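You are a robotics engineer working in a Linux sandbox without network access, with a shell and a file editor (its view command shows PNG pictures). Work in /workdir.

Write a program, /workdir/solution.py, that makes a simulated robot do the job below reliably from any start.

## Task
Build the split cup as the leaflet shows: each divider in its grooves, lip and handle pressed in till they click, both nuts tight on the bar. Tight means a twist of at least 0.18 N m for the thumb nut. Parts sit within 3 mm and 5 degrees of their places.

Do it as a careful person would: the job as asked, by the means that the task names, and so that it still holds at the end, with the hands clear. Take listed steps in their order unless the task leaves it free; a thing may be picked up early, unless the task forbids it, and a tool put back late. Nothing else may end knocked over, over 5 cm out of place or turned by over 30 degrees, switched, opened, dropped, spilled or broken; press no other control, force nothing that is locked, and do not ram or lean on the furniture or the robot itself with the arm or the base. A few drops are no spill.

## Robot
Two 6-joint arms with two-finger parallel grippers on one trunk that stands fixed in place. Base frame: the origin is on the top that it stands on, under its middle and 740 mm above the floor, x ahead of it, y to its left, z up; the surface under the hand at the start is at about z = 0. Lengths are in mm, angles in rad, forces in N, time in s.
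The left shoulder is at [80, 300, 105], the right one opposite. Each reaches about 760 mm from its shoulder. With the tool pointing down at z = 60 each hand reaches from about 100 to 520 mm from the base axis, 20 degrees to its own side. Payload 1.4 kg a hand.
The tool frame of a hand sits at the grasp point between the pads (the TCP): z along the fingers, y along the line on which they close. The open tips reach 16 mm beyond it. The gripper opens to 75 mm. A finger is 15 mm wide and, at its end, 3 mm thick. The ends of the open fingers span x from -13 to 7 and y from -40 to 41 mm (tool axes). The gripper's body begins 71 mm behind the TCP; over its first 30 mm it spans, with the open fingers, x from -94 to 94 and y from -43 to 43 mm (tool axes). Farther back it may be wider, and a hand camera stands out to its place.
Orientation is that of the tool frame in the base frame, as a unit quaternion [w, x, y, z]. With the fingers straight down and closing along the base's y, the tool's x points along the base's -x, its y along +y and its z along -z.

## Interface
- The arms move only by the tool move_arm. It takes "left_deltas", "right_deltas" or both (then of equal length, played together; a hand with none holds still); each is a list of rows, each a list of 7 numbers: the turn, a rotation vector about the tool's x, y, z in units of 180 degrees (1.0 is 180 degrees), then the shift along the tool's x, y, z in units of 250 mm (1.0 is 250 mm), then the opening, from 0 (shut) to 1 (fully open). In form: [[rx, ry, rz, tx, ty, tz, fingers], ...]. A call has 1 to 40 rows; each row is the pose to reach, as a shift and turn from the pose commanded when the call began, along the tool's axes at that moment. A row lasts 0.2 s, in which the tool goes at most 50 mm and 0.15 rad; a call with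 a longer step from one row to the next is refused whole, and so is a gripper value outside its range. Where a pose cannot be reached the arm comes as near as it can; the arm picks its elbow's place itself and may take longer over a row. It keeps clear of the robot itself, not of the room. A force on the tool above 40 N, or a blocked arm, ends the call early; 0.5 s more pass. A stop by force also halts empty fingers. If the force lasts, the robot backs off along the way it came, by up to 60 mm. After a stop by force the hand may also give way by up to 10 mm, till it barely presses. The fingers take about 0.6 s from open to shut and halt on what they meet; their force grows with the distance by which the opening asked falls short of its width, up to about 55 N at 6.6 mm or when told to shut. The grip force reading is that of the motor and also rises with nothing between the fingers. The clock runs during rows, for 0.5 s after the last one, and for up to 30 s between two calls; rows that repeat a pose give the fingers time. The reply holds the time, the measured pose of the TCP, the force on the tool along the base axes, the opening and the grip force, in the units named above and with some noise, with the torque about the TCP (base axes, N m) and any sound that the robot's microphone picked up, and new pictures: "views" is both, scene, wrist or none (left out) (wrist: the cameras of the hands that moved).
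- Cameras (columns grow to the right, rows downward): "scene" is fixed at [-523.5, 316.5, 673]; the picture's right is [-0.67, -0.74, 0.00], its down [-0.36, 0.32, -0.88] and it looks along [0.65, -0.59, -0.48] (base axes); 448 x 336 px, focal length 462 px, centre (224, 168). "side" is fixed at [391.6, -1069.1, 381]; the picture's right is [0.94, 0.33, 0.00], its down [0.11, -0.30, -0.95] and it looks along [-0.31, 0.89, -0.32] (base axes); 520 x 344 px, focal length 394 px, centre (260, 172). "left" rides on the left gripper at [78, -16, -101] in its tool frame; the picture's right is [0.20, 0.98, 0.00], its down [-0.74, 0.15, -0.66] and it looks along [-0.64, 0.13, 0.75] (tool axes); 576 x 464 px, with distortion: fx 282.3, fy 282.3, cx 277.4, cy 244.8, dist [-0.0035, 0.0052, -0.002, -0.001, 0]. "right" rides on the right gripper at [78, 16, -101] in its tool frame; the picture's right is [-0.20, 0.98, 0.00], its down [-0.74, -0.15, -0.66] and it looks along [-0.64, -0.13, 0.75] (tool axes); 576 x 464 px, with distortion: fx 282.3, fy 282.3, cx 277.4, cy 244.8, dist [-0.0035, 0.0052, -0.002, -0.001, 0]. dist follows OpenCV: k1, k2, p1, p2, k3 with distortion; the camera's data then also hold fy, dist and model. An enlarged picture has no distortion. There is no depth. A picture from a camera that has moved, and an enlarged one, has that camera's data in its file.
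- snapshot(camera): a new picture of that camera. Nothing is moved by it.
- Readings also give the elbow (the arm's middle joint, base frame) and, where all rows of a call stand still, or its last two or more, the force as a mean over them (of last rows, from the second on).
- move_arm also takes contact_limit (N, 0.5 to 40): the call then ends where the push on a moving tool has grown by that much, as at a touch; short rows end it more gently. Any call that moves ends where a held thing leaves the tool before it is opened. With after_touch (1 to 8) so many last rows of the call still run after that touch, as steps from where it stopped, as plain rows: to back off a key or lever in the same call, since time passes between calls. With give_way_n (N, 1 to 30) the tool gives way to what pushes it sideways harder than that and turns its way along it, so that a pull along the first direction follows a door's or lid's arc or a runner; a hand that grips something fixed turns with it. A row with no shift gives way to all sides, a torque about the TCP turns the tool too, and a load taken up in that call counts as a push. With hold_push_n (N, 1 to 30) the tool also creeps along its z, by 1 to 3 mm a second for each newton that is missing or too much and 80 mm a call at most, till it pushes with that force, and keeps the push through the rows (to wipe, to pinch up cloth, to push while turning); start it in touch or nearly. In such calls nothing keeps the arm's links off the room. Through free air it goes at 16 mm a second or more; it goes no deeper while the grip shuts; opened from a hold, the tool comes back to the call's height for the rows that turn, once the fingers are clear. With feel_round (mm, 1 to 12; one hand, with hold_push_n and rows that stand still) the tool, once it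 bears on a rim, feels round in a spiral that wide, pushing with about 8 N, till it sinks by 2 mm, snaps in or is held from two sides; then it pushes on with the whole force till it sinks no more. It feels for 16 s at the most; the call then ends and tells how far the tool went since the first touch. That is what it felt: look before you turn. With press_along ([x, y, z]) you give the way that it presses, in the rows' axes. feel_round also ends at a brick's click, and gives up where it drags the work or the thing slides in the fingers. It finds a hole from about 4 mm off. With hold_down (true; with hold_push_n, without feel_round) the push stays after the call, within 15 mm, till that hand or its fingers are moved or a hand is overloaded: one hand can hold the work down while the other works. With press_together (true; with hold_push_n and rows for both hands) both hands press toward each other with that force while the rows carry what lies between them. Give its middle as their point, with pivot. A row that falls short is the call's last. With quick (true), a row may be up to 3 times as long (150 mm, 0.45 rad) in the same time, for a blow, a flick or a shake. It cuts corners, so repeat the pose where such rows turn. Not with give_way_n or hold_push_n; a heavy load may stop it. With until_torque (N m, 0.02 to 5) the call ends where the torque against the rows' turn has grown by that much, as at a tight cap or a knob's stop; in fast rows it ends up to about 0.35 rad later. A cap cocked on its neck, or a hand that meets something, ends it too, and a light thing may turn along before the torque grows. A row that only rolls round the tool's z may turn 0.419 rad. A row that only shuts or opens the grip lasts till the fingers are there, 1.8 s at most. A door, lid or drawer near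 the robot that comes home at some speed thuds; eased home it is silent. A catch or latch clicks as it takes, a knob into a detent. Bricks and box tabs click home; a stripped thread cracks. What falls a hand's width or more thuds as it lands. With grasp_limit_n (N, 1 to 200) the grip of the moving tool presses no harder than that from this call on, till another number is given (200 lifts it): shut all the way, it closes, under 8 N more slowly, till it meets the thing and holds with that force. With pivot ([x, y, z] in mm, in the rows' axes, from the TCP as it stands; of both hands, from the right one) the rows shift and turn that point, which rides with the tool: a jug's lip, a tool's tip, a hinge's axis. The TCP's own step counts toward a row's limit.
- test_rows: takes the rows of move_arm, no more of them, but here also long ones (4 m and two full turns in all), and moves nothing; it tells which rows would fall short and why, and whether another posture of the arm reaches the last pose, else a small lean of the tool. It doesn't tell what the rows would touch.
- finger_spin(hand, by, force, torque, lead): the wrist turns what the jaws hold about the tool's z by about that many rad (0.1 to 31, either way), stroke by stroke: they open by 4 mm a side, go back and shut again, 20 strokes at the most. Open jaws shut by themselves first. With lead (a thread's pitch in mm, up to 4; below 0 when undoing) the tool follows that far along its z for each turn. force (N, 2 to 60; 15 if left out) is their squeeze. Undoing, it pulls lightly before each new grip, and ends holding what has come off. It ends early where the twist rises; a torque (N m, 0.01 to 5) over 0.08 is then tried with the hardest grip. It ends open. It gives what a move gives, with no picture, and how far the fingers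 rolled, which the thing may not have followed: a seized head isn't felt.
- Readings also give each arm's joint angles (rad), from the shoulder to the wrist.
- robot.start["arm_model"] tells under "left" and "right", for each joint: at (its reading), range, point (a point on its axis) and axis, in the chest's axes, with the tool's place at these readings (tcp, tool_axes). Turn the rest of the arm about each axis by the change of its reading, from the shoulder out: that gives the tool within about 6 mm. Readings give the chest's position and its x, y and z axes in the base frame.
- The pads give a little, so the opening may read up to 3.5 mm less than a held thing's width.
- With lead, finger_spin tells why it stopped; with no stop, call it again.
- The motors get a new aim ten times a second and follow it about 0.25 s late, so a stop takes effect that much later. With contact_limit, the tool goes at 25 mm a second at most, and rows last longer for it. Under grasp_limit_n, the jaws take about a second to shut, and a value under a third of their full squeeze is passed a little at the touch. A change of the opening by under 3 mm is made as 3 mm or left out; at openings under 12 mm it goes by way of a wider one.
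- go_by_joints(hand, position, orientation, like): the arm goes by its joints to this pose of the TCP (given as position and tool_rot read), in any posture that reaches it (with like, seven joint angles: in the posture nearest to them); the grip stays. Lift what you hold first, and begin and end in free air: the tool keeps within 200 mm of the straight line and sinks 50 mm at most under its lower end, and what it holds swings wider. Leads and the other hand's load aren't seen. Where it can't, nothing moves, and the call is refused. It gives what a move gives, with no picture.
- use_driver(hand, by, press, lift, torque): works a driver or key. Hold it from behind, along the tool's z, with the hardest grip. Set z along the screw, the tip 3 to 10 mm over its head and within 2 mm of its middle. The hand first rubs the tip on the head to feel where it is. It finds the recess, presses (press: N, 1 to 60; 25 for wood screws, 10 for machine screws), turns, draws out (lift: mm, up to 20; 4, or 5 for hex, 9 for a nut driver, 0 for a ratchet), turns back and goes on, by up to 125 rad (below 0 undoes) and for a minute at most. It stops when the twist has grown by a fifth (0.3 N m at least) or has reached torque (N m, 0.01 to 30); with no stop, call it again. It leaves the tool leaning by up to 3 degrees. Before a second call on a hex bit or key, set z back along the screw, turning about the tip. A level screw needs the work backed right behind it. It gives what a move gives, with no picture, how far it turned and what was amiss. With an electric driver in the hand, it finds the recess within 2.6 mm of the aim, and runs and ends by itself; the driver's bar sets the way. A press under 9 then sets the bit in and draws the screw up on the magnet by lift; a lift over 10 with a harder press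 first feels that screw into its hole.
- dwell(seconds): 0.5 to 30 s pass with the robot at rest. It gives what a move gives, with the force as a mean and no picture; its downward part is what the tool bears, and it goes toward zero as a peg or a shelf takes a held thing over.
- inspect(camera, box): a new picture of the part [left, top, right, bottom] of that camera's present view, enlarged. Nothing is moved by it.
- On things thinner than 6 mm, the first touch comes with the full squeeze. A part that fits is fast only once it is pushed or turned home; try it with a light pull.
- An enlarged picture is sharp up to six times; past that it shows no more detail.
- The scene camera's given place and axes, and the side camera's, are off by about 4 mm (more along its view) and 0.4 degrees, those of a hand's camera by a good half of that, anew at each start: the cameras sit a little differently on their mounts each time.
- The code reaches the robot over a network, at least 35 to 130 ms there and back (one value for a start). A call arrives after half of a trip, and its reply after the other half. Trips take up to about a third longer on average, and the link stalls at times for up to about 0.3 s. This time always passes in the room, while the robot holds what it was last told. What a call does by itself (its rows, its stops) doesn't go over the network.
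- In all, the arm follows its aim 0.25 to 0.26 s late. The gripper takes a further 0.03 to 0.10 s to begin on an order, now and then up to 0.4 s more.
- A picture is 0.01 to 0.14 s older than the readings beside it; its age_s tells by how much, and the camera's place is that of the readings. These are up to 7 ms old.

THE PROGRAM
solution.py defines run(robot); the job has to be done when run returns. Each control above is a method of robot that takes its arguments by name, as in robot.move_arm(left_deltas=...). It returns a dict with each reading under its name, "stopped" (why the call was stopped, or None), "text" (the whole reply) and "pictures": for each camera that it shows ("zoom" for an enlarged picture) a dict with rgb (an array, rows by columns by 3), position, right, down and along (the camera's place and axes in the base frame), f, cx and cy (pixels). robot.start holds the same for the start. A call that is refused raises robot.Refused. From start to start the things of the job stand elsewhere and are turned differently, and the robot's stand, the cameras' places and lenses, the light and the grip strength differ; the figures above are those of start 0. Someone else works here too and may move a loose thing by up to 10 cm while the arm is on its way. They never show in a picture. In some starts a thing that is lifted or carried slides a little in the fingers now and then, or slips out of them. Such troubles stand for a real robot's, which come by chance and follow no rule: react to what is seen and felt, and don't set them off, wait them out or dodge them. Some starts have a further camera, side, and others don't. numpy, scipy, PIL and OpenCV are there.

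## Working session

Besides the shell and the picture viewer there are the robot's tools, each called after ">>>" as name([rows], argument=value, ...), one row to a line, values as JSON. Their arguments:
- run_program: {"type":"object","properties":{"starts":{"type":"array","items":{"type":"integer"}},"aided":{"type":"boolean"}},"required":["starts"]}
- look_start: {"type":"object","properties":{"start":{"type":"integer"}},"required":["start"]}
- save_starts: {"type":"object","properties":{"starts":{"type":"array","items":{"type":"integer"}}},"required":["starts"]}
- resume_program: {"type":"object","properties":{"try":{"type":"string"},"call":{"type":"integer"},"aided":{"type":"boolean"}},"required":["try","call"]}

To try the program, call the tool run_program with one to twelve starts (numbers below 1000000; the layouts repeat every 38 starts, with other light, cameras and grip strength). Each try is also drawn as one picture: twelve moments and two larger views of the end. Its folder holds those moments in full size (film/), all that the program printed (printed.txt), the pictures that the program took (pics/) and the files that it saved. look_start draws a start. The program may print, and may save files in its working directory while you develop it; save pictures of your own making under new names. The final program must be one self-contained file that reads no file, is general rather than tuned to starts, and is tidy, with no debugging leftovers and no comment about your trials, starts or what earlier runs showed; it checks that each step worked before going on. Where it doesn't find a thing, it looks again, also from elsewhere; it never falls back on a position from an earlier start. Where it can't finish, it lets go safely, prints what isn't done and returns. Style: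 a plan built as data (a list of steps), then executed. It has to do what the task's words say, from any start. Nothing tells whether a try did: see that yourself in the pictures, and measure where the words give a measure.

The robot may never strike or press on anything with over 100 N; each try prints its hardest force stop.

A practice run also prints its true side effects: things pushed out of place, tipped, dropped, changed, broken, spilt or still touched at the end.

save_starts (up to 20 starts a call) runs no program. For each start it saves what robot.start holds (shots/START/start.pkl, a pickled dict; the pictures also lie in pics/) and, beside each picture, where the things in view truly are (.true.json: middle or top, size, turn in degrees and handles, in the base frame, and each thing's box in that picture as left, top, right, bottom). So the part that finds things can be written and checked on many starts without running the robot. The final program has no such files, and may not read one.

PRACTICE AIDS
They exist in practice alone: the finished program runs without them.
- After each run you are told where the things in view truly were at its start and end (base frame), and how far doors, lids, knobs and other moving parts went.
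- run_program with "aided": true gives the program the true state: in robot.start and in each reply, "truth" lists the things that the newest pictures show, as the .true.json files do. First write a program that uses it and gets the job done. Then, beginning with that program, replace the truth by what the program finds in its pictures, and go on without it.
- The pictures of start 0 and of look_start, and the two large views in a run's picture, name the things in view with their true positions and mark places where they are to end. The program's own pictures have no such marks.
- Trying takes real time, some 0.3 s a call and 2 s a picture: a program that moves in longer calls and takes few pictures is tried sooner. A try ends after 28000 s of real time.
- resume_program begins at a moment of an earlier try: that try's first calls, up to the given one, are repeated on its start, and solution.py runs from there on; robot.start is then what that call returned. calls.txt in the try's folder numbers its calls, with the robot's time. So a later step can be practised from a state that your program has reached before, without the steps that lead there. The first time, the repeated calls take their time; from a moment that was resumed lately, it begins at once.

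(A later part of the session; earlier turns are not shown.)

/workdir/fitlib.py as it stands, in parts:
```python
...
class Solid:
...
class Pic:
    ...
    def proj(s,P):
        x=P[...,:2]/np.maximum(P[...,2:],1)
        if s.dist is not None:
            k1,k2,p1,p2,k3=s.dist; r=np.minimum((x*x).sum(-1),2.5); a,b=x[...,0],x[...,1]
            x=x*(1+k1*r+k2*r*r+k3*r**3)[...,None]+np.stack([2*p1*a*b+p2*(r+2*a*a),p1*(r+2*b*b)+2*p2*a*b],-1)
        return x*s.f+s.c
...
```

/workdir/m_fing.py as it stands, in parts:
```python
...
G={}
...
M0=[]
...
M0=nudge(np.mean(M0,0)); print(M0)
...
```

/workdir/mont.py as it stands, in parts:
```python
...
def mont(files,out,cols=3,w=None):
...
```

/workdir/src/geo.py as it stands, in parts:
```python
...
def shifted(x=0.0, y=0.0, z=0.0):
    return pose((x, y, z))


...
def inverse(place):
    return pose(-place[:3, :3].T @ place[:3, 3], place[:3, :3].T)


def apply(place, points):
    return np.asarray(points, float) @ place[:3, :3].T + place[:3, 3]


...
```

```bash
cd /workdir && cat m_cup2.py m_rack.py m_stand2.py errm.py m_fing.py mont.py solution.py
```

```text
from m_cup import *
S=sights('006_start3',['cup'])+sights('005_start3')
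par.update(bx=95,top=76)
sh=Shape(make(par)); W=shifted(295,-200,0); rng=np.random.default_rng(0)
def multi(s,sh,n=8):
    best=None
    for k in range(n):
        T=s.get('T') if k==0 and 'T' in s else coarse(sh,shifted(0,0,rng.normal()*5)@inverse(s['cam'])@W@shifted(z=60)@turned(*rng.normal(size=3)*2)@shifted(z=-60),s['pics'][0],s['occ'])
        r=fit(sh,T,s['pics'][:1],[4,3,2,1.5,1],s['occ'])
        if best is None or r[1]>best[1]: best=r
    s['T']=best[0]; return best[1]
free=[k for k in par if k not in ('p1','floor','hi','hy0','hy1','li','ly0','ly1','bz')]
for rep in range(2):
    print(np.array([multi(s,sh) for s in S]))
    sh=bundle(make,par,free,S,[2,1.5,1,1,.7,.7,.5,.5,.3,.3])
ims=[]
for s in S:
    T=s['T']; E=inverse(s['tool'])@W@inverse(T)@inverse(s['cam'])@s['tool']
    print(fit(sh,T,s['pics'],[.5],s['occ'])[1:],E[:3,3],np.degrees(turn_vector(E)), s['tool'][:3,:3]@E[:3,3],s['tool'][:3,:3]@np.degrees(turn_vector(E)))
    ims+=[draw(p,[(sh,T)],s['occ']) for p in s['pics']]
mont([ims[i] for i in (4,5,6,9,10,19)],'pics/a.png',2,960)
pickle.dump((par,[s['T'] for s in S]),open('cup.pkl','wb'))
from fitlib import *
from mont import mont
par=dict(bx=95,by=35,ry=25,rz=24,r0=1.5,r1=6.5,t=1.2,w0=55.5,w1=51.5,w2=39,sh=66,tw=15,tc=3,cy=3,cz=6,
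 x0=0,x1=0,x2=0,x3=0,x4=0,l0=1.2,l1=-1.2,l2=-1.2,l3=1.2,l4=-1.2,h=82)
def make(p):
    g=type('P',(),p); S=[Solid(box(-g.bx,g.bx,-g.by,g.by,0,6))]
    for k,w in enumerate([g.w1,g.w2,g.w2,g.w0,g.w1]):
        x=(k-2)*40
        for s in (1,-1): S.append(Solid(box(x+s*g.r0,x+s*g.r1,-g.ry,g.ry,6,g.rz)))
        T=shifted(x+p[f'x{k}'],0,6)@turned(y=p[f'l{k}'])
        for o in ([(w-g.cy,0),(w,g.cz),(w,g.sh)],[(g.tw,g.sh-1),(g.tw,g.h-g.tc),(g.tw-g.tc,g.h)]):
            S.append(Solid(apply(T,prism(o+[(-y,z) for y,z in o],-g.t,g.t))))
    return S
if __name__=='__main__':
    S=sights('006_start3',['rack']); W=shifted(295,-425,0); sh=Shape(make(par))
    for rep in range(2):
        print(np.array([multi(s,sh,W) for s in S]))
        sh=bundle(make,par,list(par),S,[2,1.5,1,1,.7,.7,.5,.5,.3,.3])
    ims=report(S,sh,W)
    mont([ims[i] for i in (1,7,8,11,13,16)],'pics/a.png',2,860)
    pickle.dump((par,[s['T'] for s in S]),open('rack.pkl','wb'))
from m_stand import *
par.update(bx0=-65,bx1=65,by0=-45,by1=45,pz=58,hz0=60)
S=sights('006_start3',['stand']); W=shifted(265,50,0); sh=Shape(make(par))
free=[k for k in par if k not in ('bx0','bx1','by0','lrx','ly')]
for rep in range(3):
    print(np.array([multi(s,sh,W) for s in S]))
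    sh=bundle(make,par,free,S,[3,2,1.5,1,1,.7,.7,.5,.5,.3,.3],spacing=1)
ims=report(S,sh,W)
mont([ims[i] for i in (1,4,7,5,8,10,13,16,17)],'pics/a.png',3,660)
pickle.dump((par,[s['T'] for s in S]),open('stand.pkl','wb'))
from fitlib import *
from kin import Kin
k=Kin(pickle.load(open('shots/3/start.pkl','rb')))
D=[]
for f,S,W,sc in [('cup',sights('006_start3',['cup'])+sights('005_start3'),shifted(295,-200,0),.9957),('rack',sights('006_start3',['rack'])[:6],shifted(295,-425,0),1),('stand',sights('006_start3',['stand']),shifted(265,50,0),1)]:
    for s,T in zip(S,pickle.load(open(f+'.pkl','rb'))[1]):
        T=T.copy(); T[:3,3]*=sc
        D.append((np.array(s['r']['right_joint angles']),s['tool'],inverse(s['tool'])@s['cam'],W@inverse(T),np.array(s['r']['right_wrist_force']),np.array(s['r']['right_torque'])))
def FK(q): return pose(*k.fk(q))
print('mount',np.mean([twist_of(d[2]) for d in D],0),np.std([twist_of(d[2])*[1,1,1,57,57,57] for d in D],0))
print('fk err',np.abs([twist_of(inverse(FK(d[0]))@d[1])*[1,1,1,57,57,57] for d in D]).max(0))
idx=[0,1,3,4,5,6]
def frames(q):
    R=np.eye(3);t=np.zeros(3);out=[]
    for i in idx:
        a=unit(k.ax[i]); out.append((R@k.pt[i]+t,R@a))
        Ri=turn_matrix(a*(q[i]-k.at[i])); t=R@(k.pt[i]-Ri@k.pt[i])+t; R=R@Ri
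    return out,R@k.tcp+t
def grav(q):
    F,tcp=frames(q); P=[f[0] for f in F]
    ms=[(1,(P[1]+P[2])/2,1.4),(2,(P[2]+P[3])/2,1.0),(3,P[4],.45),(4,P[5],.4),(5,P[5]*.6+tcp*.4,.7)]
    return np.array([sum(np.cross(c-P[j],[0,0,-9.81*m])@F[j][1] for l,c,m in ms if l>=j)/1000 for j in range(6)])
print(np.array([grav(d[0]) for d in D[::4]]))
def res(x,use):
    out=[]
    for q,tool,M,C,F,Tq in D:
        dq=np.zeros(7); dq[idx]=np.radians(x[:6]+use[0]*x[12:18]*grav(q)+use[2]*x[24:30]*(q[idx]-[0,0,1.7,1.4,1.57,0]))
        true=nudge(use[1]*x[18:24]*[1,1,1,.0175,.0175,.0175])@FK(q+dq)@inverse(FK(q))@tool
        obs=C@inverse(M@nudge(x[6:12]*[1,1,1,.0175,.0175,.0175]))
        out.append(np.r_[obs[:3,3]-true[:3,3],np.degrees(turn_vector(obs@inverse(true)))])
    return np.array(out)
for use in [(0,0,0),(1,0,0),(0,1,0),(1,0,1),(1,1,1)]:
    r=least_squares(lambda x:np.r_[(res(x,use)*[1,1,1,3,3,3]).ravel(),x*.2],np.zeros(30))
    print(use,res(r.x,use).std(0)); print(r.x.reshape(-1,6))
    if use==(1,0,0):
        R=res(r.x,use)
        for (q,*_),e in zip(D,R):
            F,tcp=frames(q); J=np.array([np.r_[np.cross(a,tcp-p)*.01745,a] for p,a in F]).T
            print(e,np.linalg.solve(J,e))
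from fitlib import *
from mont import mont
import glob
par=dict(z0=16,f0=5,b0=-7,t0=2,z1=-5,f1=6,b1=-27,t1=6,z2=-50,f2=7,b2=-70,t2=24,i0=0,i1=0,i2=1.5)
def make(p,op):
    S=[]
    for s in (1,-1):
        v=np.array([[x,s*(op/2+y),p[f'z{k}']] for k in range(3) for x in (p[f'f{k}'],p[f'b{k}']) for y in (p[f'i{k}'],p[f't{k}'])])
        S+=[Solid(v[:8],smooth=True),Solid(v[4:],smooth=True)]
    return S
G={}
for st,run in [(3,'006_start3'),(0,'007_start0')]:
    G[st]=[(s['r']['right_opening'],p) for s in sights(run,['fing']) for p in s['pics']]
M0=[]
for f in sorted(glob.glob('shots/*/start.pkl')):
    d=pickle.load(open(f,'rb')); q=d['right_tool_rot']; tool=pose(d['right_position'],Rotation.from_quat(q[1:]+q[:1]).as_matrix()); p=Pic(d['pictures']['right'])
    G.setdefault(int(f.split('/')[1]),[]).append((d['right_opening'],p)); M0.append(twist_of(inverse(tool)@p.place))
M0=nudge(np.mean(M0,0)); print(M0)
if __name__=='__main__':
  ims=[]
  for st in (0,3):
    sh=Shape(make(par,75),1); T=coarse(sh,inverse(M0),G[st][-1][1],(),12)
    for op,p in G[st][:8]:
        ims.append(draw(p,[(Shape(make(par,op),1),T)]))
  mont([ims[i] for i in (0,1,5,8,11,15)],'pics/a.png',3,640)
import cv2,numpy as np,sys
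def mont(files,out,cols=3,w=None):
    ims=[cv2.imread(f) if isinstance(f,str) else f for f in files]
    h0,w0=ims[0].shape[:2]
    w=w or w0; h=int(h0*w/w0)
    ims=[cv2.resize(i,(w,h),interpolation=cv2.INTER_CUBIC if i.shape[1]<w else cv2.INTER_AREA) for i in ims]
    for i,f in zip(ims,files):
        if isinstance(f,str): cv2.putText(i,f.split('/')[-1][:-4],(4,14),0,0.45,(0,255,255),1)
    while len(ims)%cols: ims.append(np.zeros_like(ims[0]))
    cv2.imwrite(out,np.vstack([np.hstack(ims[i:i+cols]) for i in range(0,len(ims),cols)]))
if __name__=='__main__':
    mont(sys.argv[4:],sys.argv[1],int(sys.argv[2]),int(sys.argv[3]))
import numpy as np, pickle, cv2
from scipy.spatial.transform import Rotation as Rot
def rv(v): return Rot.from_rotvec(v).as_matrix()
def down(yaw,pitch=0):
    return rv([0,0,np.radians(yaw)])@rv([0,np.radians(pitch),0])@np.diag([-1,1,-1.])
def quat2R(q): return Rot.from_quat([q[1],q[2],q[3],q[0]]).as_matrix()
def R2quat(R):
    q=Rot.from_matrix(R).as_quat(); return [q[3],q[0],q[1],q[2]]
np.set_printoptions(precision=2,suppress=True,linewidth=200)

from scipy.spatial.transform import Rotation as Rot
from scipy.optimize import least_squares
def rv(v): return Rot.from_rotvec(v).as_matrix()
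class Kin:
    def __init__(s,start,hand='right'):
        m=start['arm_model'][hand]
        s.at=np.array(m['at']); s.rng=np.array(m['range']); s.pt=np.array(m['point'])+[0,0,105]; s.ax=np.array(m['axis'])
        s.tcp=np.array(m['tcp'])+[0,0,105]; s.R=np.array(m['tool_axes']).T
    def fk(s,q):
        R=np.eye(3);t=np.zeros(3)
        for i in range(7):
            if i==2: continue
            a=s.ax[i]/np.linalg.norm(s.ax[i])
            Ri=rv(a*(q[i]-s.at[i])); ti=s.pt[i]-Ri@s.pt[i]
            t=R@ti+t; R=R@Ri
        return R@s.tcp+t,R@s.R
    def ik(s,p,R,q0=None):
        idx=[0,1,3,4,5,6]
        def f(x):
            q=np.zeros(7);q[idx]=x
            pp,RR=s.fk(q)
            return np.r_[pp-p,200*Rot.from_matrix(RR@R.T).as_rotvec()]
        if q0 is None:
            q0=np.array([np.arctan2(p[1]+300,p[0]-60),.2,0,1.6,1.3,1.57,0])
        r=least_squares(f,q0[idx],bounds=(s.rng[idx,0],s.rng[idx,1]))
        q=np.zeros(7);q[idx]=r.x
        return q,np.linalg.norm(r.fun)

LOG=[]
class Arm:
    def __init__(s,robot):
        s.robot=robot; s.last=robot.start; s.p,s.R=s.meas(); s.g=1.0; s.k=Kin(robot.start)
    def meas(s):
        return np.array(s.last['right_position']),quat2R(s.last['right_tool_rot'])
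    def note(s,r,tag=''):
        s.last=r; p,R=s.meas()
        print(tag,'t',r['time'],'cmd',s.p,'err',p-s.p,'rot',np.degrees(Rot.from_matrix(R@s.R.T).as_rotvec()),'F',r['right_wrist_force'],'T',r['right_torque'],'o',r['right_opening'],r['right_grip_force'],'q',r['right_joint angles'],r['stopped'])
        LOG.append(('move',tag,s.p.copy(),s.R.copy(),r))
    def joints(s,p,R):
        r=s.robot.go_by_joints(hand='right',position=[float(x) for x in p],orientation=[float(x) for x in R2quat(R)])
        s.p,s.R=np.array(p,float),R; s.note(r,'J'); return r
    def go(s,p,R=None,g=None,step=30,hold=0,**kw):
        R=s.R if R is None else R; s.g=s.g if g is None else g
        d=s.R.T@(np.array(p)-s.p); w=Rot.from_matrix(s.R.T@R).as_rotvec()
        n=int(min(40-hold,max(1,np.ceil(np.linalg.norm(d)/step),np.ceil(np.linalg.norm(w)/0.13))))
        rows=[[*(w*k/n/np.pi),*(d*k/n/250),s.g] for k in list(range(1,n+1))+[n]*hold]
        r=s.robot.move_arm(right_deltas=[[float(x) for x in a] for a in rows],**kw)
        s.p,s.R=np.array(p,float),R; s.note(r,'M'); return r
    def goq(s,q):
        q=np.array(q); q0,e=s.k.ik(s.p,s.R,np.clip(s.last['right_joint angles'],s.k.rng[:,0]+1e-3,s.k.rng[:,1]-1e-3))
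        n=max(2,int(np.ceil(np.abs(q-q0).sum()/0.13)))
        path=[s.k.fk(q0+(q-q0)*i/n) for i in range(1,n+1)]
        for j in range(0,n,20):
            rows=[[*(Rot.from_matrix(s.R.T@R).as_rotvec()/np.pi),*(s.R.T@(p-s.p)/250),s.g] for p,R in path[j:j+20]]
            r=s.robot.move_arm(right_deltas=[[float(x) for x in a] for a in rows])
            s.p,s.R=path[j:j+20][-1]; s.R=Rot.from_matrix(s.R).as_matrix()
        s.note(r,'Q'); return r
    def snap(s,tag,cam='right'):
        r=s.robot.snapshot(camera=cam); LOG.append(('pic',tag,r['pictures'][cam],s.last,r.get('truth'))); return r['pictures'][cam]
    def zoom(s,tag,pic,X,z,cam='right'):
        v=np.array(X)-pic['position']; d=v@pic['along']
        u=pic['cx']+pic['f']*(v@pic['right'])/d; w=pic['cy']+pic['f']*(v@pic['down'])/d
        H,W=pic['rgb'].shape[:2]
        a,b=W/z/2,H/z/2
        u=np.clip(u,a,W-a); w=np.clip(w,b,H-b)
        r=s.robot.inspect(camera=cam,box=[float(u-a),float(w-b),float(u+a),float(w+b)])
        LOG.append(('pic',tag,r['pictures']['zoom'],s.last,r.get('truth'))); return r['pictures']['zoom']
def dump():
    pickle.dump(LOG,open('log.pkl','wb'))
def run(robot):
  try:
    a=Arm(robot)
    a.go(a.p+[0,0,40])
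    a.joints([150,-470,150],down(-45))
    side=robot.start['pictures']['side']
    a.go([130,-520,150],down(0))
    for yaw,g in [(20,1),(-25,1),(-70,1),(-70,0),(-115,.4),(-160,1)]:
        a.go([130,-520,150],down(yaw),g=g,hold=3)
        a.zoom('ext',side,a.p+[0,0,35],4,'side')
    for g in [1,.66,.33,0]:
        a.go([130,-520,150],down(-90),g=g,hold=3)
        pic=a.snap('fing'); p,R=a.meas(); a.zoom('fing',pic,p,2.5 if g>.6 else 4)
    for z,yaw in [(70,-90),(45,-90),(45,-130)]:
        a.go([130,-520,z],down(yaw),g=.7)
        pic=a.snap('nut'); a.zoom('nut',pic,[132,-516,10],4)
    a.go([130,-520,150])
    a.go([210,-320,150],down(0))
    a.go([220,-70,150],down(0),g=1)
    for z,yaw in [(120,0),(120,45),(120,90)]:
        a.go([220,-52,z],down(yaw))
        pic=a.snap('bar'); a.zoom('bar',pic,[150,-42,10],4); a.zoom('bar',pic,[290,-62,10],4)
  finally: dump()
```

```bash
cd /workdir && cat m_cup.py m_stand.py; python -c "
import pickle
for f in ['cup','rack','stand']:
    print({k:round(float(v),2) for k,v in pickle.load(open(f+'.pkl','rb'))[0].items()})
"; cat shots/0/pics/000_scene.true.json | head -150; ls runs/007_start0 runs/007_start0/*
```

```text
from fitlib import *
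from mont import mont
par=dict(ri=56,ro=59,top=75,floor=9,p0=60,p1=79,pw=9.5,ph=89,sx=70,sr=4,st=113,pitch=18.7,gap=3.2,rt=1.3,y0=48,y1=44,y2=31,
  hw=9,hy=76.5,hz0=45,hz1=70,hi=7,hy0=61,hy1=74.5,lw=16,ly=68.5,lz0=50,lz1=70,li=14,ly0=61,ly1=66.5,bx=90,by=70,bz=6)
def make(p):
    g=type('P',(),p); S=[]
    S.append(Solid(lathe([(g.ro,6),(g.ro,g.top)],n=96),hides=False))
    S.append(Solid(lathe([(g.ri-.01,g.top-.001),(g.ri,g.top)],n=96)[95:],hides=False))
    a=np.linspace(0,2*np.pi,25)
    for a0,a1 in zip(a[:-1],a[1:]):
        S.append(Solid([[r*np.cos(t),r*np.sin(t),z] for r,ts in ((g.ri+.5,(a0-.005,a1+.005)),(g.ro-.05,(a0-.005,(a0+a1)/2,a1+.005))) for t in ts for z in (6,g.top)],drawn=False))
    S.append(Solid(lathe([(g.ri+1,6),(g.ri+1,g.floor)]),drawn=False))
    for s in (1,-1):
        S.append(Solid(box(s*g.p0,s*g.p1,-g.pw,g.pw,6,g.ph)))
        S.append(Solid(lathe([(g.sr,g.ph-1),(g.sr,g.st-1),(g.sr-1,g.st)],x=s*g.sx,n=16),smooth=True))
        S.append(Solid(box(s*66,s*88,-20,20,6,22),drawn=False))
        for k in range(-2,3):
            y=[g.y0,g.y1,g.y2][abs(k)]
            for e in (1,-1):
                x=k*g.pitch+e*g.gap; ye=np.sqrt(57**2-x*x)
                S.append(Solid(box(x,x+e*g.rt,s*y,s*ye,g.top-.12,g.top-.1),hides=False))
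    S.append(Solid(box(-g.hw,g.hw,58,g.hy,g.hz0,g.hz1)))
    S.append(Solid(box(-g.lw,g.lw,-g.ly,-56.5,g.lz0,g.lz1)))
    S.append(Solid(box(-g.bx,g.bx,-g.by,g.by,0,g.bz)))
    return S
if __name__=='__main__':
    S=sights('006_start3',['cup'])+sights('005_start3')
    sh=Shape(make(par)); W=shifted(295,-200,0); ims=[]
    for s in S:
        T=inverse(s['cam'])@W
        T=coarse(sh,T,s['pics'][0],s['occ'])
        T,q,m=fit(sh,T,s['pics'][:1],[4,3,2,2,1.5],s['occ']); s['T']=T
        E=inverse(s['tool'])@W@inverse(T)@inverse(s['cam'])@s['tool']
        print(q,m,E[:3,3],np.degrees(turn_vector(E)))
        ims.append(draw(s['pics'][0],[(sh,T)],s['occ'])[:540,200:900])
    mont(ims,'pics/a.png',3)
from fitlib import *
from mont import mont
par=dict(bx0=-60,bx1=60,by0=-40,by1=45,hx=-34,hrx=-2.5,hry=1,hl=30,hw=8,hz1=73,hz0=57,hg=14,hb=11,hy=0,hr=3,
  lx=36,ly=-2,lrx=2,lry=1,lw=20.5,li=17.5,ay=18,az0=43,az1=57,by=-16,bz=60,cy=-18,cz=50,dy=4,dz=42,fz0=46,fz1=53,
  px=12,py0=-35,py1=-10,pz=52,qx=20,qy0=-3,qy1=15,qz=36)
def make(p):
    g=type('P',(),p); S=[Solid(box(g.bx0,g.bx1,g.by0,g.by1,0,6))]
    T=shifted(g.hx,g.hy,42)@turned(g.hrx,g.hry)@shifted(z=-42)
    S.append(Solid(apply(T,rbox(-g.hl,g.hl,-g.hw,g.hw,g.hz0,g.hz1,g.hr)[:,[1,0,2]]),smooth=True))
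    S.append(Solid(apply(T,rbox(g.hg,g.hl,-g.hw,g.hw,g.hb,g.hz1-1,g.hr)[:,[1,0,2]]),smooth=True))
    T=shifted(g.lx,g.ly,39)@turned(g.lrx,g.lry)@shifted(z=-39)
    for s in (1,-1): S.append(Solid(apply(T,prism([(g.ay,g.az0),(g.ay,g.az1),(g.by,g.bz),(g.cy,g.cz),(g.dy,g.dz)],s*g.li,s*g.lw))))
    S.append(Solid(apply(T,prism([(g.ay,g.az0),(g.ay,g.fz0),(g.cy,g.fz1),(g.cy,g.cz),(g.dy,g.dz)],-g.li-.5,g.li+.5))))
    S.append(Solid(box(-35-g.px,-35+g.px,g.py0,g.py1,6,g.pz)))
    S.append(Solid(box(35-g.qx,35+g.qx,g.qy0,g.qy1,6,g.qz)))
    return S
if __name__=='__main__':
    S=sights('006_start3',['stand']); W=shifted(265,50,0); sh=Shape(make(par))
    print(np.array([multi(s,sh,W) for s in S]))
    ims=report(S,sh,W)
    mont([ims[i][:500,250:850] for i in range(0,18,3)],'pics/b.png',3)
{'ri': 56.13, 'ro': 59.05, 'top': 76.63, 'floor': 9.0, 'p0': 58.27, 'p1': 79.0, 'pw': 8.83, 'ph': 92.73, 'sx': 69.44, 'sr': 4.03, 'st': 112.84, 'pitch': 19.12, 'gap': 3.21, 'rt': 1.37, 'y0': 49.48, 'y1': 45.68, 'y2': 33.34, 'hw': 8.46, 'hy': 76.27, 'hz0': 42.48, 'hz1': 72.47, 'hi': 7.0, 'hy0': 61.0, 'hy1': 74.5, 'lw': 15.59, 'ly': 68.75, 'lz0': 46.56, 'lz1': 71.39, 'li': 14.0, 'ly0': 61.0, 'ly1': 66.5, 'bx': 95.42, 'by': 70.28, 'bz': 6.0}
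{'bx': 93.98, 'by': 38.88, 'ry': 24.97, 'rz': 29.73, 'r0': 1.36, 'r1': 7.8, 't': 1.36, 'w0': 55.25, 'w1': 51.42, 'w2': 39.19, 'sh': 65.97, 'tw': 14.99, 'tc': 2.97, 'cy': 7.92, 'cz': 4.86, 'x0': -0.02, 'x1': -0.08, 'x2': -0.02, 'x3': 0.14, 'x4': 0.08, 'l0': 1.39, 'l1': -1.3, 'l2': -1.34, 'l3': 1.22, 'l4': -1.5, 'h': 82.01}
{'bx0': -65.0, 'bx1': 65.0, 'by0': -45.0, 'by1': 44.96, 'hx': -35.02, 'hrx': -3.06, 'hry': -0.0, 'hl': 29.74, 'hw': 7.78, 'hz1': 73.9, 'hz0': 59.66, 'hg': 16.07, 'hb': 11.92, 'hy': -0.53, 'hr': 2.89, 'lx': 35.06, 'ly': -2.0, 'lrx': 2.0, 'lry': -0.11, 'lw': 20.53, 'li': 17.98, 'ay': 17.8, 'az0': 45.02, 'az1': 60.46, 'by': -14.18, 'bz': 60.34, 'cy': -18.34, 'cz': 51.45, 'dy': 4.83, 'dz': 44.76, 'fz0': 47.06, 'fz1': 51.54, 'px': 11.63, 'py0': -33.73, 'py1': -10.54, 'pz': 60.34, 'qx': 18.51, 'qy0': -0.16, 'qy1': 16.05, 'qz': 42.92}
{"time_s": 0.0, "things": [{"name": "narrow divider", "centre": [254.0, -425.0, 47.0], "size": [78.0, 2.0, 82.0], "yaw": -90.0, "tilt": 1, "foot_top_z": [6.0, 88.0], "box": [222, 162, 243, 194]}, {"name": "medium divider", "centre": [374.0, -425.0, 47.0], "size": [103.0, 2.0, 82.0], "yaw": -90.0, "tilt": 1, "foot_top_z": [6.0, 88.0], "box": [195, 146, 219, 177]}, {"name": "wide divider", "centre": [336.0, -425.0, 47.0], "size": [111.0, 2.0, 82.0], "yaw": -90.0, "tilt": 1, "foot_top_z": [6.0, 88.0], "box": [198, 151, 228, 184]}, {"name": "medium divider", "centre": [216.0, -425.0, 47.0], "size": [103.0, 2.0, 82.0], "yaw": -90.0, "tilt": 1, "foot_top_z": [6.0, 88.0], "box": [228, 169, 242, 201]}, {"name": "narrow divider", "centre": [294.0, -425.0, 47.0], "size": [78.0, 2.0, 82.0], "yaw": -90.0, "tilt": 1, "foot_top_z": [6.0, 88.0], "box": [212, 156, 234, 188]}, {"name": "clamp bar", "centre": [220.0, -52.0, 6.0], "size": [22.0, 166.0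, 12.0], "yaw": -98.0, "tilt": 0, "foot_top_z": [0.0, 12.0], "box": [102, 232, 142, 280]}, {"name": "thumb nut", "centre": [132.0, -516.0, 8.0], "size": [30.0, 30.0, 15.0], "yaw": -109.0, "tilt": 0, "foot_top_z": [0.0, 15.0], "box": [284, 190, 295, 199]}, {"name": "thumb nut", "centre": [386.0, -560.0, 8.0], "size": [30.0, 30.0, 15.0], "yaw": -121.0, "tilt": 0, "foot_top_z": [0.0, 15.0], "box": [231, 152, 241, 160]}, {"name": "cup handle", "centre": [231.0, 50.0, 42.0], "size": [60.0, 16.0, 62.0], "yaw": -90.0, "tilt": 3, "foot_top_z": [10.0, 75.0], "box": [55, 241, 86, 279]}, {"name": "pouring lip", "centre": [301.0, 48.0, 39.0], "size": [36.0, 41.0, 42.0], "yaw": -90.0, "tilt": 2, "foot_top_z": [17.0, 61.0], "box": [46, 231, 71, 251]}, {"name": "scraper", "centre": [278.0, -630.0, 61.0], "size": [17.0, 5.0, 104.0], "yaw": -90.0, "tilt": 0, "foot_top_z": [9.0, 113.0], "box": [275, 129, 281, 157]}, {"name": "scraper", "centre": [338.0, -630.0, 61.0], "size": [17.0, 5.0, 104.0], "yaw": -90.0, "tilt": 0, "foot_top_z": [9.0, 113.0]}, {"name": "beaker", "centre": [253.0, -730.0, 45.0], "size": [85.0, 85.0, 90.0], "yaw": -90.0, "tilt": 0, "foot_top_z": [0.0, 90.0], "box": [292, 128, 321, 162]}, {"name": "flat stick", "centre": [235.0, 505.0, 109.0], "size": [200.0, 25.0, 2.0], "yaw": 180.0, "tilt": 76, "foot_top_z": [12.0, 206.0]}, {"name": "drip glass", "centre": [218.0, 505.0, 50.0], "size": [48.0, 48.0, 100.0], "yaw": -90.0, "tilt": 0, "foot_top_z": [0.0, 100.0]}, {"name": "paddle", "centre": [363.0, -730.0, 83.0], "size": [74.0, 68.0, 166.0], "yaw": -90.0, "tilt": 0, "foot_top_z": [0.0, 166.0]}]}runs/007_start0/calls.txt
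runs/007_start0/film.png
runs/007_start0/log.pkl
runs/007_start0/printed.txt
runs/007_start0/solution.py

runs/007_start0:
calls.txt
film
film.png
log.pkl
pics
printed.txt
solution.py

runs/007_start0/film:
00_0s.png
01_6s.png
02_6s.png
03_11s.png
04_18s.png
05_25s.png
06_25s.png
07_31s.png
08_36s.png
09_42s.png
10_42s.png
11_44s.png

runs/007_start0/pics:
000_left.json
000_left.png
000_right.json
000_right.png
000_scene.json
000_scene.png
000_side.json
000_side.png
006_zoom.json
006_zoom.png
008_zoom.json
008_zoom.png
011_zoom.json
011_zoom.png
013_zoom.json
013_zoom.png
015_zoom.json
015_zoom.png
018_zoom.json
018_zoom.png
020_right.json
020_right.png
021_zoom.json
021_zoom.png
023_right.json
023_right.png
024_zoom.json
024_zoom.png
027_right.json
027_right.png
028_zoom.json
028_zoom.png
030_right.json
030_right.png
031_zoom.json
031_zoom.png
033_right.json
033_right.png
034_zoom.json
034_zoom.png
036_right.json
036_right.png
037_zoom.json
037_zoom.png
040_right.json
040_right.png
041_zoom.json
041_zoom.png
047_right.json
047_right.png
048_zoom.json
048_zoom.png
049_zoom.json
049_zoom.png
052_right.json
052_right.png
053_zoom.json
053_zoom.png
054_zoom.json
054_zoom.png
056_right.json
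056_right.png
057_zoom.json
057_zoom.png
058_zoom.json
058_zoom.png
```

```bash
cd /workdir && python m_fing.py
```

```text
[[ -0.2   -0.74  -0.64  76.47]
 [  0.98  -0.15  -0.13  15.91]
 [  0.    -0.66   0.75 -99.84]
 [  0.     0.     0.     1.  ]]
```

View /workdir/pics/a.png

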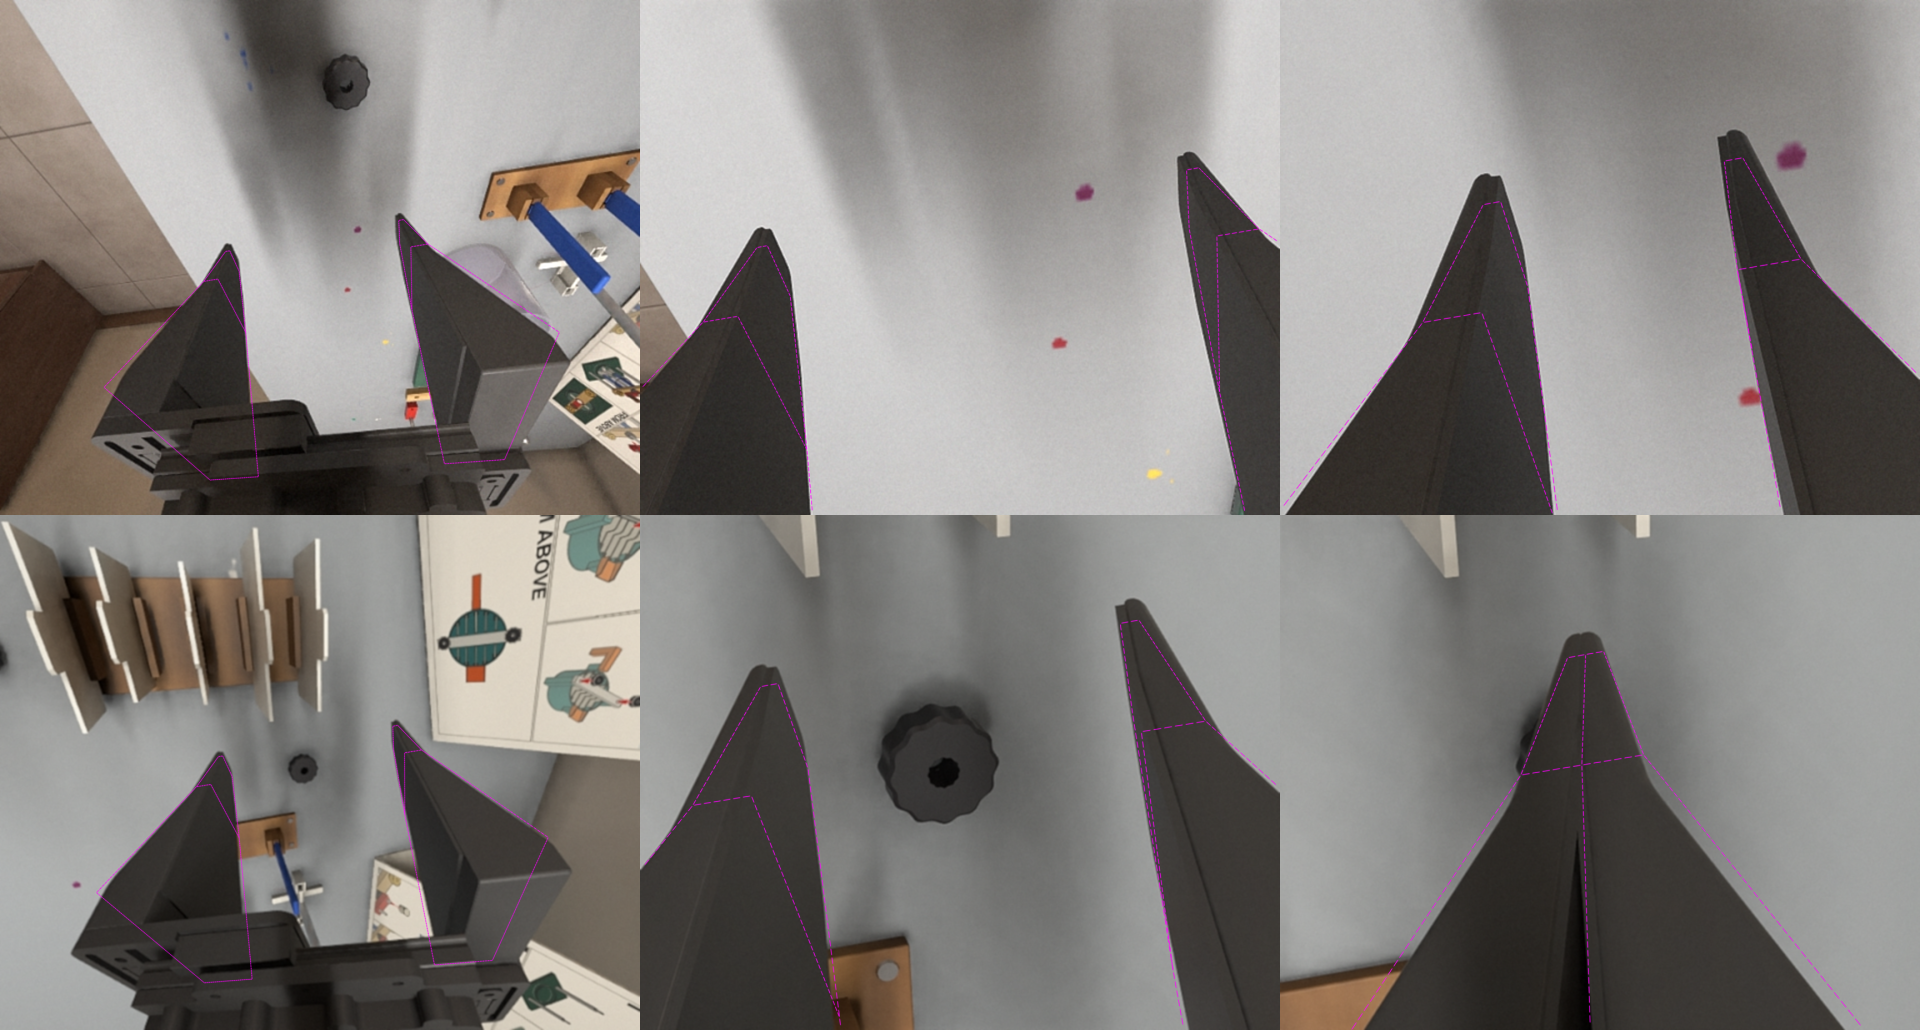

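View /workdir/start0/pics/000_side.png

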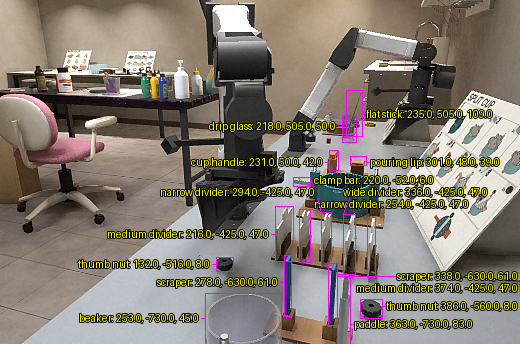

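```bash
cd /workdir && cat > m_fing2.py <<'EOF'
from m_fing import G,M0
from fitlib import *
from mont import mont
# polylines: front-inner, front-outer, back-inner edges, levels
par=dict(z0=16,f0=6.5,b0=0,t0=2.4,i0=0,  z1=12,f1=7.2,b1=-10,t1=3,i1=0,  z2=-8,f2=7.5,b2=-30,t2=6,i2=0,  z3=-40,f3=8,b3=-60,t3=18,i3=1.2)
def make(p,op):
    S=[]
    for s in (1,-1):
        v=np.array([[x,s*(op/2+y),p[f'z{k}']] for k in range(4) for x in (p[f'f{k}'],p[f'b{k}']) for y in (p[f'i{k}'],p[f't{k}'])])
        S+=[Solid(v[:12],smooth=True),Solid(v[8:],smooth=True)]
    return S
st=3
ims=[]
for st in (0,3):
  for op,p in G[st][:8]:
    print(op,p.f,p.place[:3,3])
    ims.append(cv2.LUT(p.rgb[:,:,::-1],(255*(np.arange(256)/255)**.55).astype(np.uint8)))
mont([ims[i] for i in (3,5,7,11,13,15)],'pics/a.png',3,660)
EOF
python m_fing2.py
```

```text
[[ -0.2   -0.74  -0.64  76.47]
 [  0.98  -0.15  -0.13  15.91]
 [  0.    -0.66   0.75 -99.84]
 [  0.     0.     0.     1.  ]]
74.9 [282.3 282.3] [ 145.2 -443.8  249.6]
74.9 [700.3 700.3] [ 145.2 -443.8  249.6]
49.9 [282.3 282.3] [ 145.5 -443.6  249.7]
49.9 [700.3 700.3] [ 145.5 -443.6  249.7]
25.0 [282.3 282.3] [ 145.5 -443.6  249.8]
25.0 [1121.3 1121.3] [ 145.5 -443.6  249.8]
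0.0 [282.3 282.3] [ 145.5 -443.6  249.8]
0.0 [1121.3 1121.3] [ 145.5 -443.6  249.8]
75.1 [282.3 282.3] [ 309.5 -408.5  291.2]
75.1 [700.6 700.6] [ 309.5 -408.5  291.2]
38.1 [282.3 282.3] [ 309.7 -408.3  291.2]
38.1 [1120.5 1120.5] [ 309.7 -408.3  291.2]
15.1 [282.3 282.3] [ 309.7 -408.4  291.2]
15.1 [1120.5 1120.5] [ 309.7 -408.4  291.2]
0.0 [282.3 282.3] [ 309.4 -408.3  291.1]
0.0 [1121.3 1121.3] [ 309.4 -408.3  291.1]
```

View /workdir/pics/a.png

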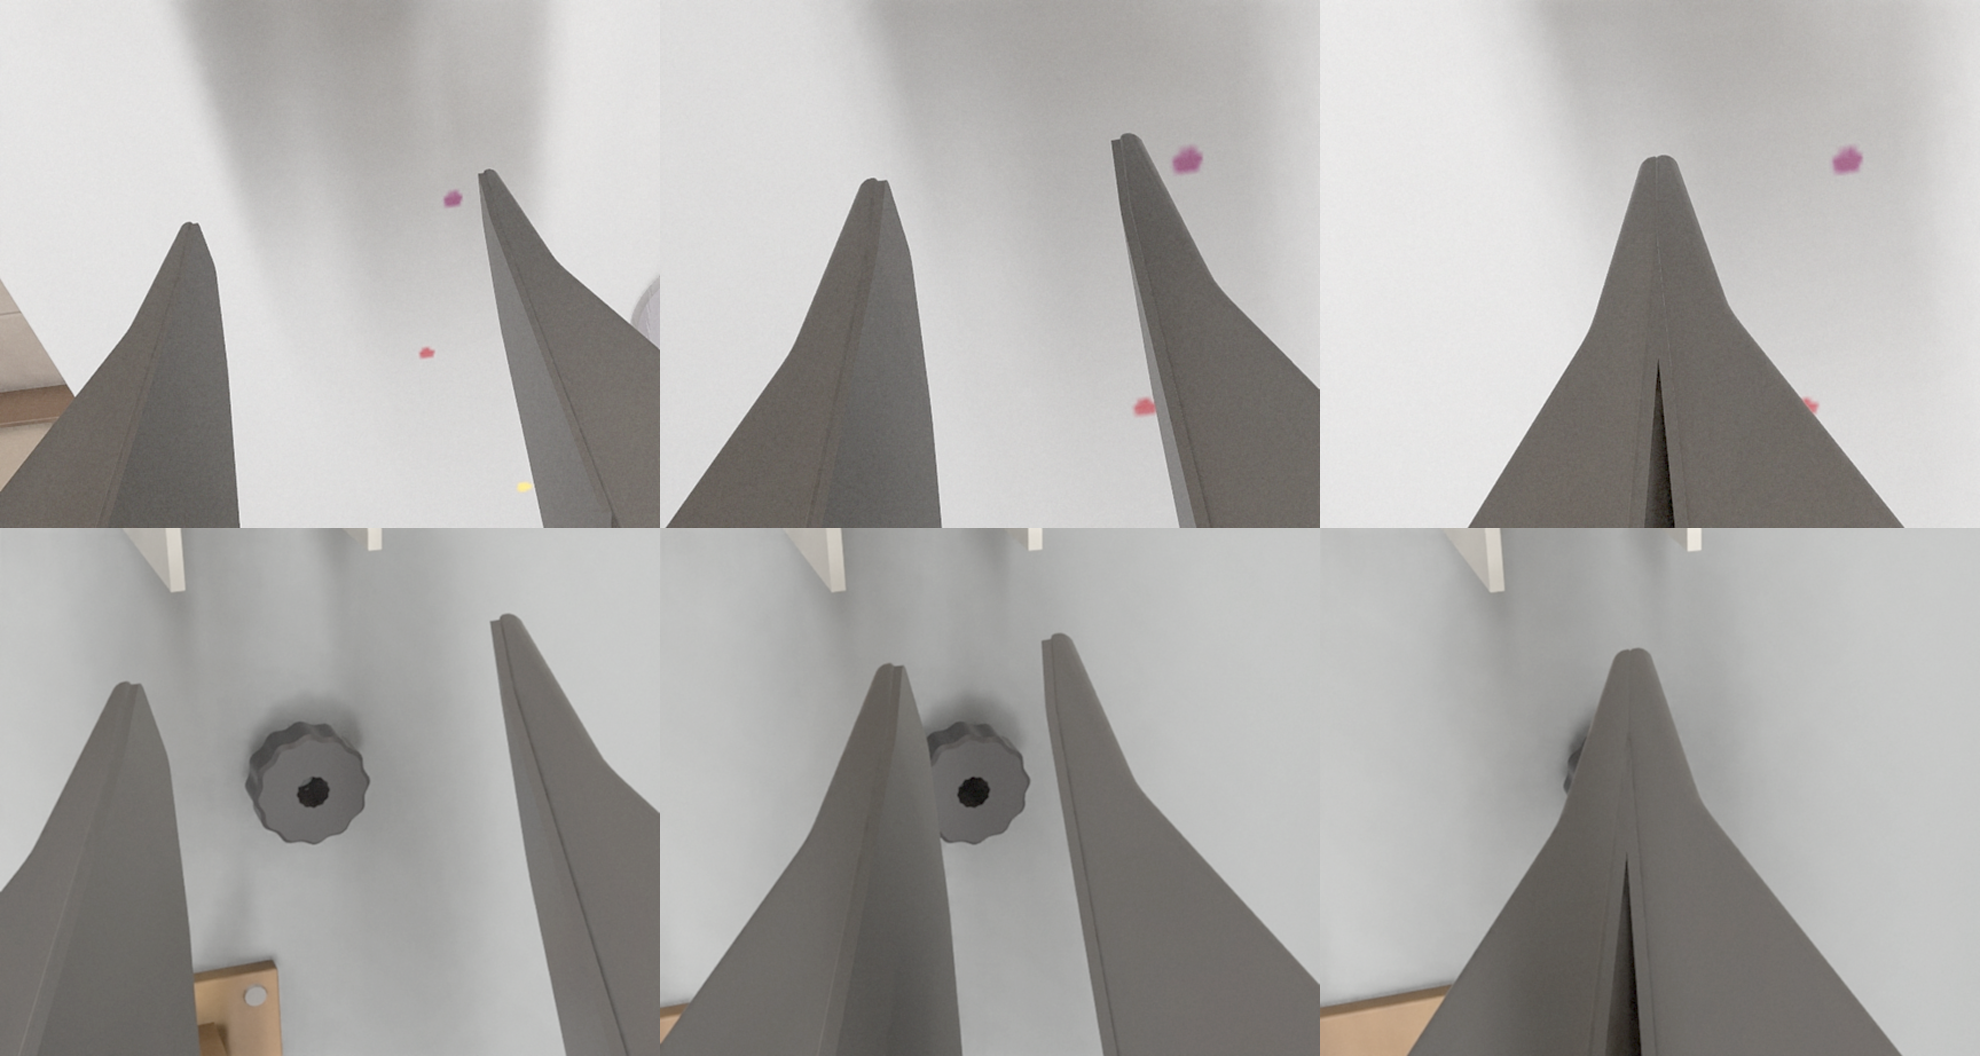

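```bash
cd /workdir && cat > t.py <<'EOF'
from m_fing import G,M0
from fitlib import *
k=576/660
def tri(obs):
    def f(x):
        return np.concatenate([p.proj(apply(inverse(M0@shifted()),[x[0],x[3]+s*(op/2+x[1]),x[2]]))-(np.array(uv)%[660,528]+.5)*[k,460/528]+.5 for (op,p),s,uv in obs])
    r=least_squares(f,[0,0,10,0]); print(r.x,np.abs(r.fun).max())
a,b=G[0][3],G[0][5]; print(a[1].rgb.shape)
tri([(a,-1,(199,223)),(a,1,(478,173)),(b,-1,(887,181)),(b,1,(1111,141))])
tri([(a,-1,(216,269)),(a,1,(481,205)),(b,-1,(910,252)),(b,1,(1117,205))])
tri([(a,-1,(131,327)),(a,1,(558,263)),(b,-1,(792,351)),(b,1,(1218,286))])
a,b=G[3][3],G[3][5]
tri([(a,-1,(141,684)),(a,1,(490,622)),(b,-1,(904,666)),(b,1,(1041,641))])
tri([(a,-1,(168,756)),(b,-1,(925,738)),(b,1,(1046,705))])
tri([(a,-1,(33,857)),(a,1,(607,764)),(b,-1,(811,836)),(b,1,(1139,790))])
EOF
python t.py
```

```text
[[ -0.2   -0.74  -0.64  76.47]
 [  0.98  -0.15  -0.13  15.91]
 [  0.    -0.66   0.75 -99.84]
 [  0.     0.     0.     1.  ]]
(461, 576, 3)
[-0.41  0.02 18.53  0.9 ] 1.0408619366562846
[-7.06 -0.7  15.17  1.25] 10.747292460871193
[-1.36  8.13 -6.91  0.84] 2.4925974698593905
[ 4.98 -0.11 16.96 -0.79] 0.35872171060566416
[-6.24 -0.41 19.91 -1.72] 7.4064972977867285
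[ 4.42  7.69 -9.08 -0.68] 3.5372671647335494
```

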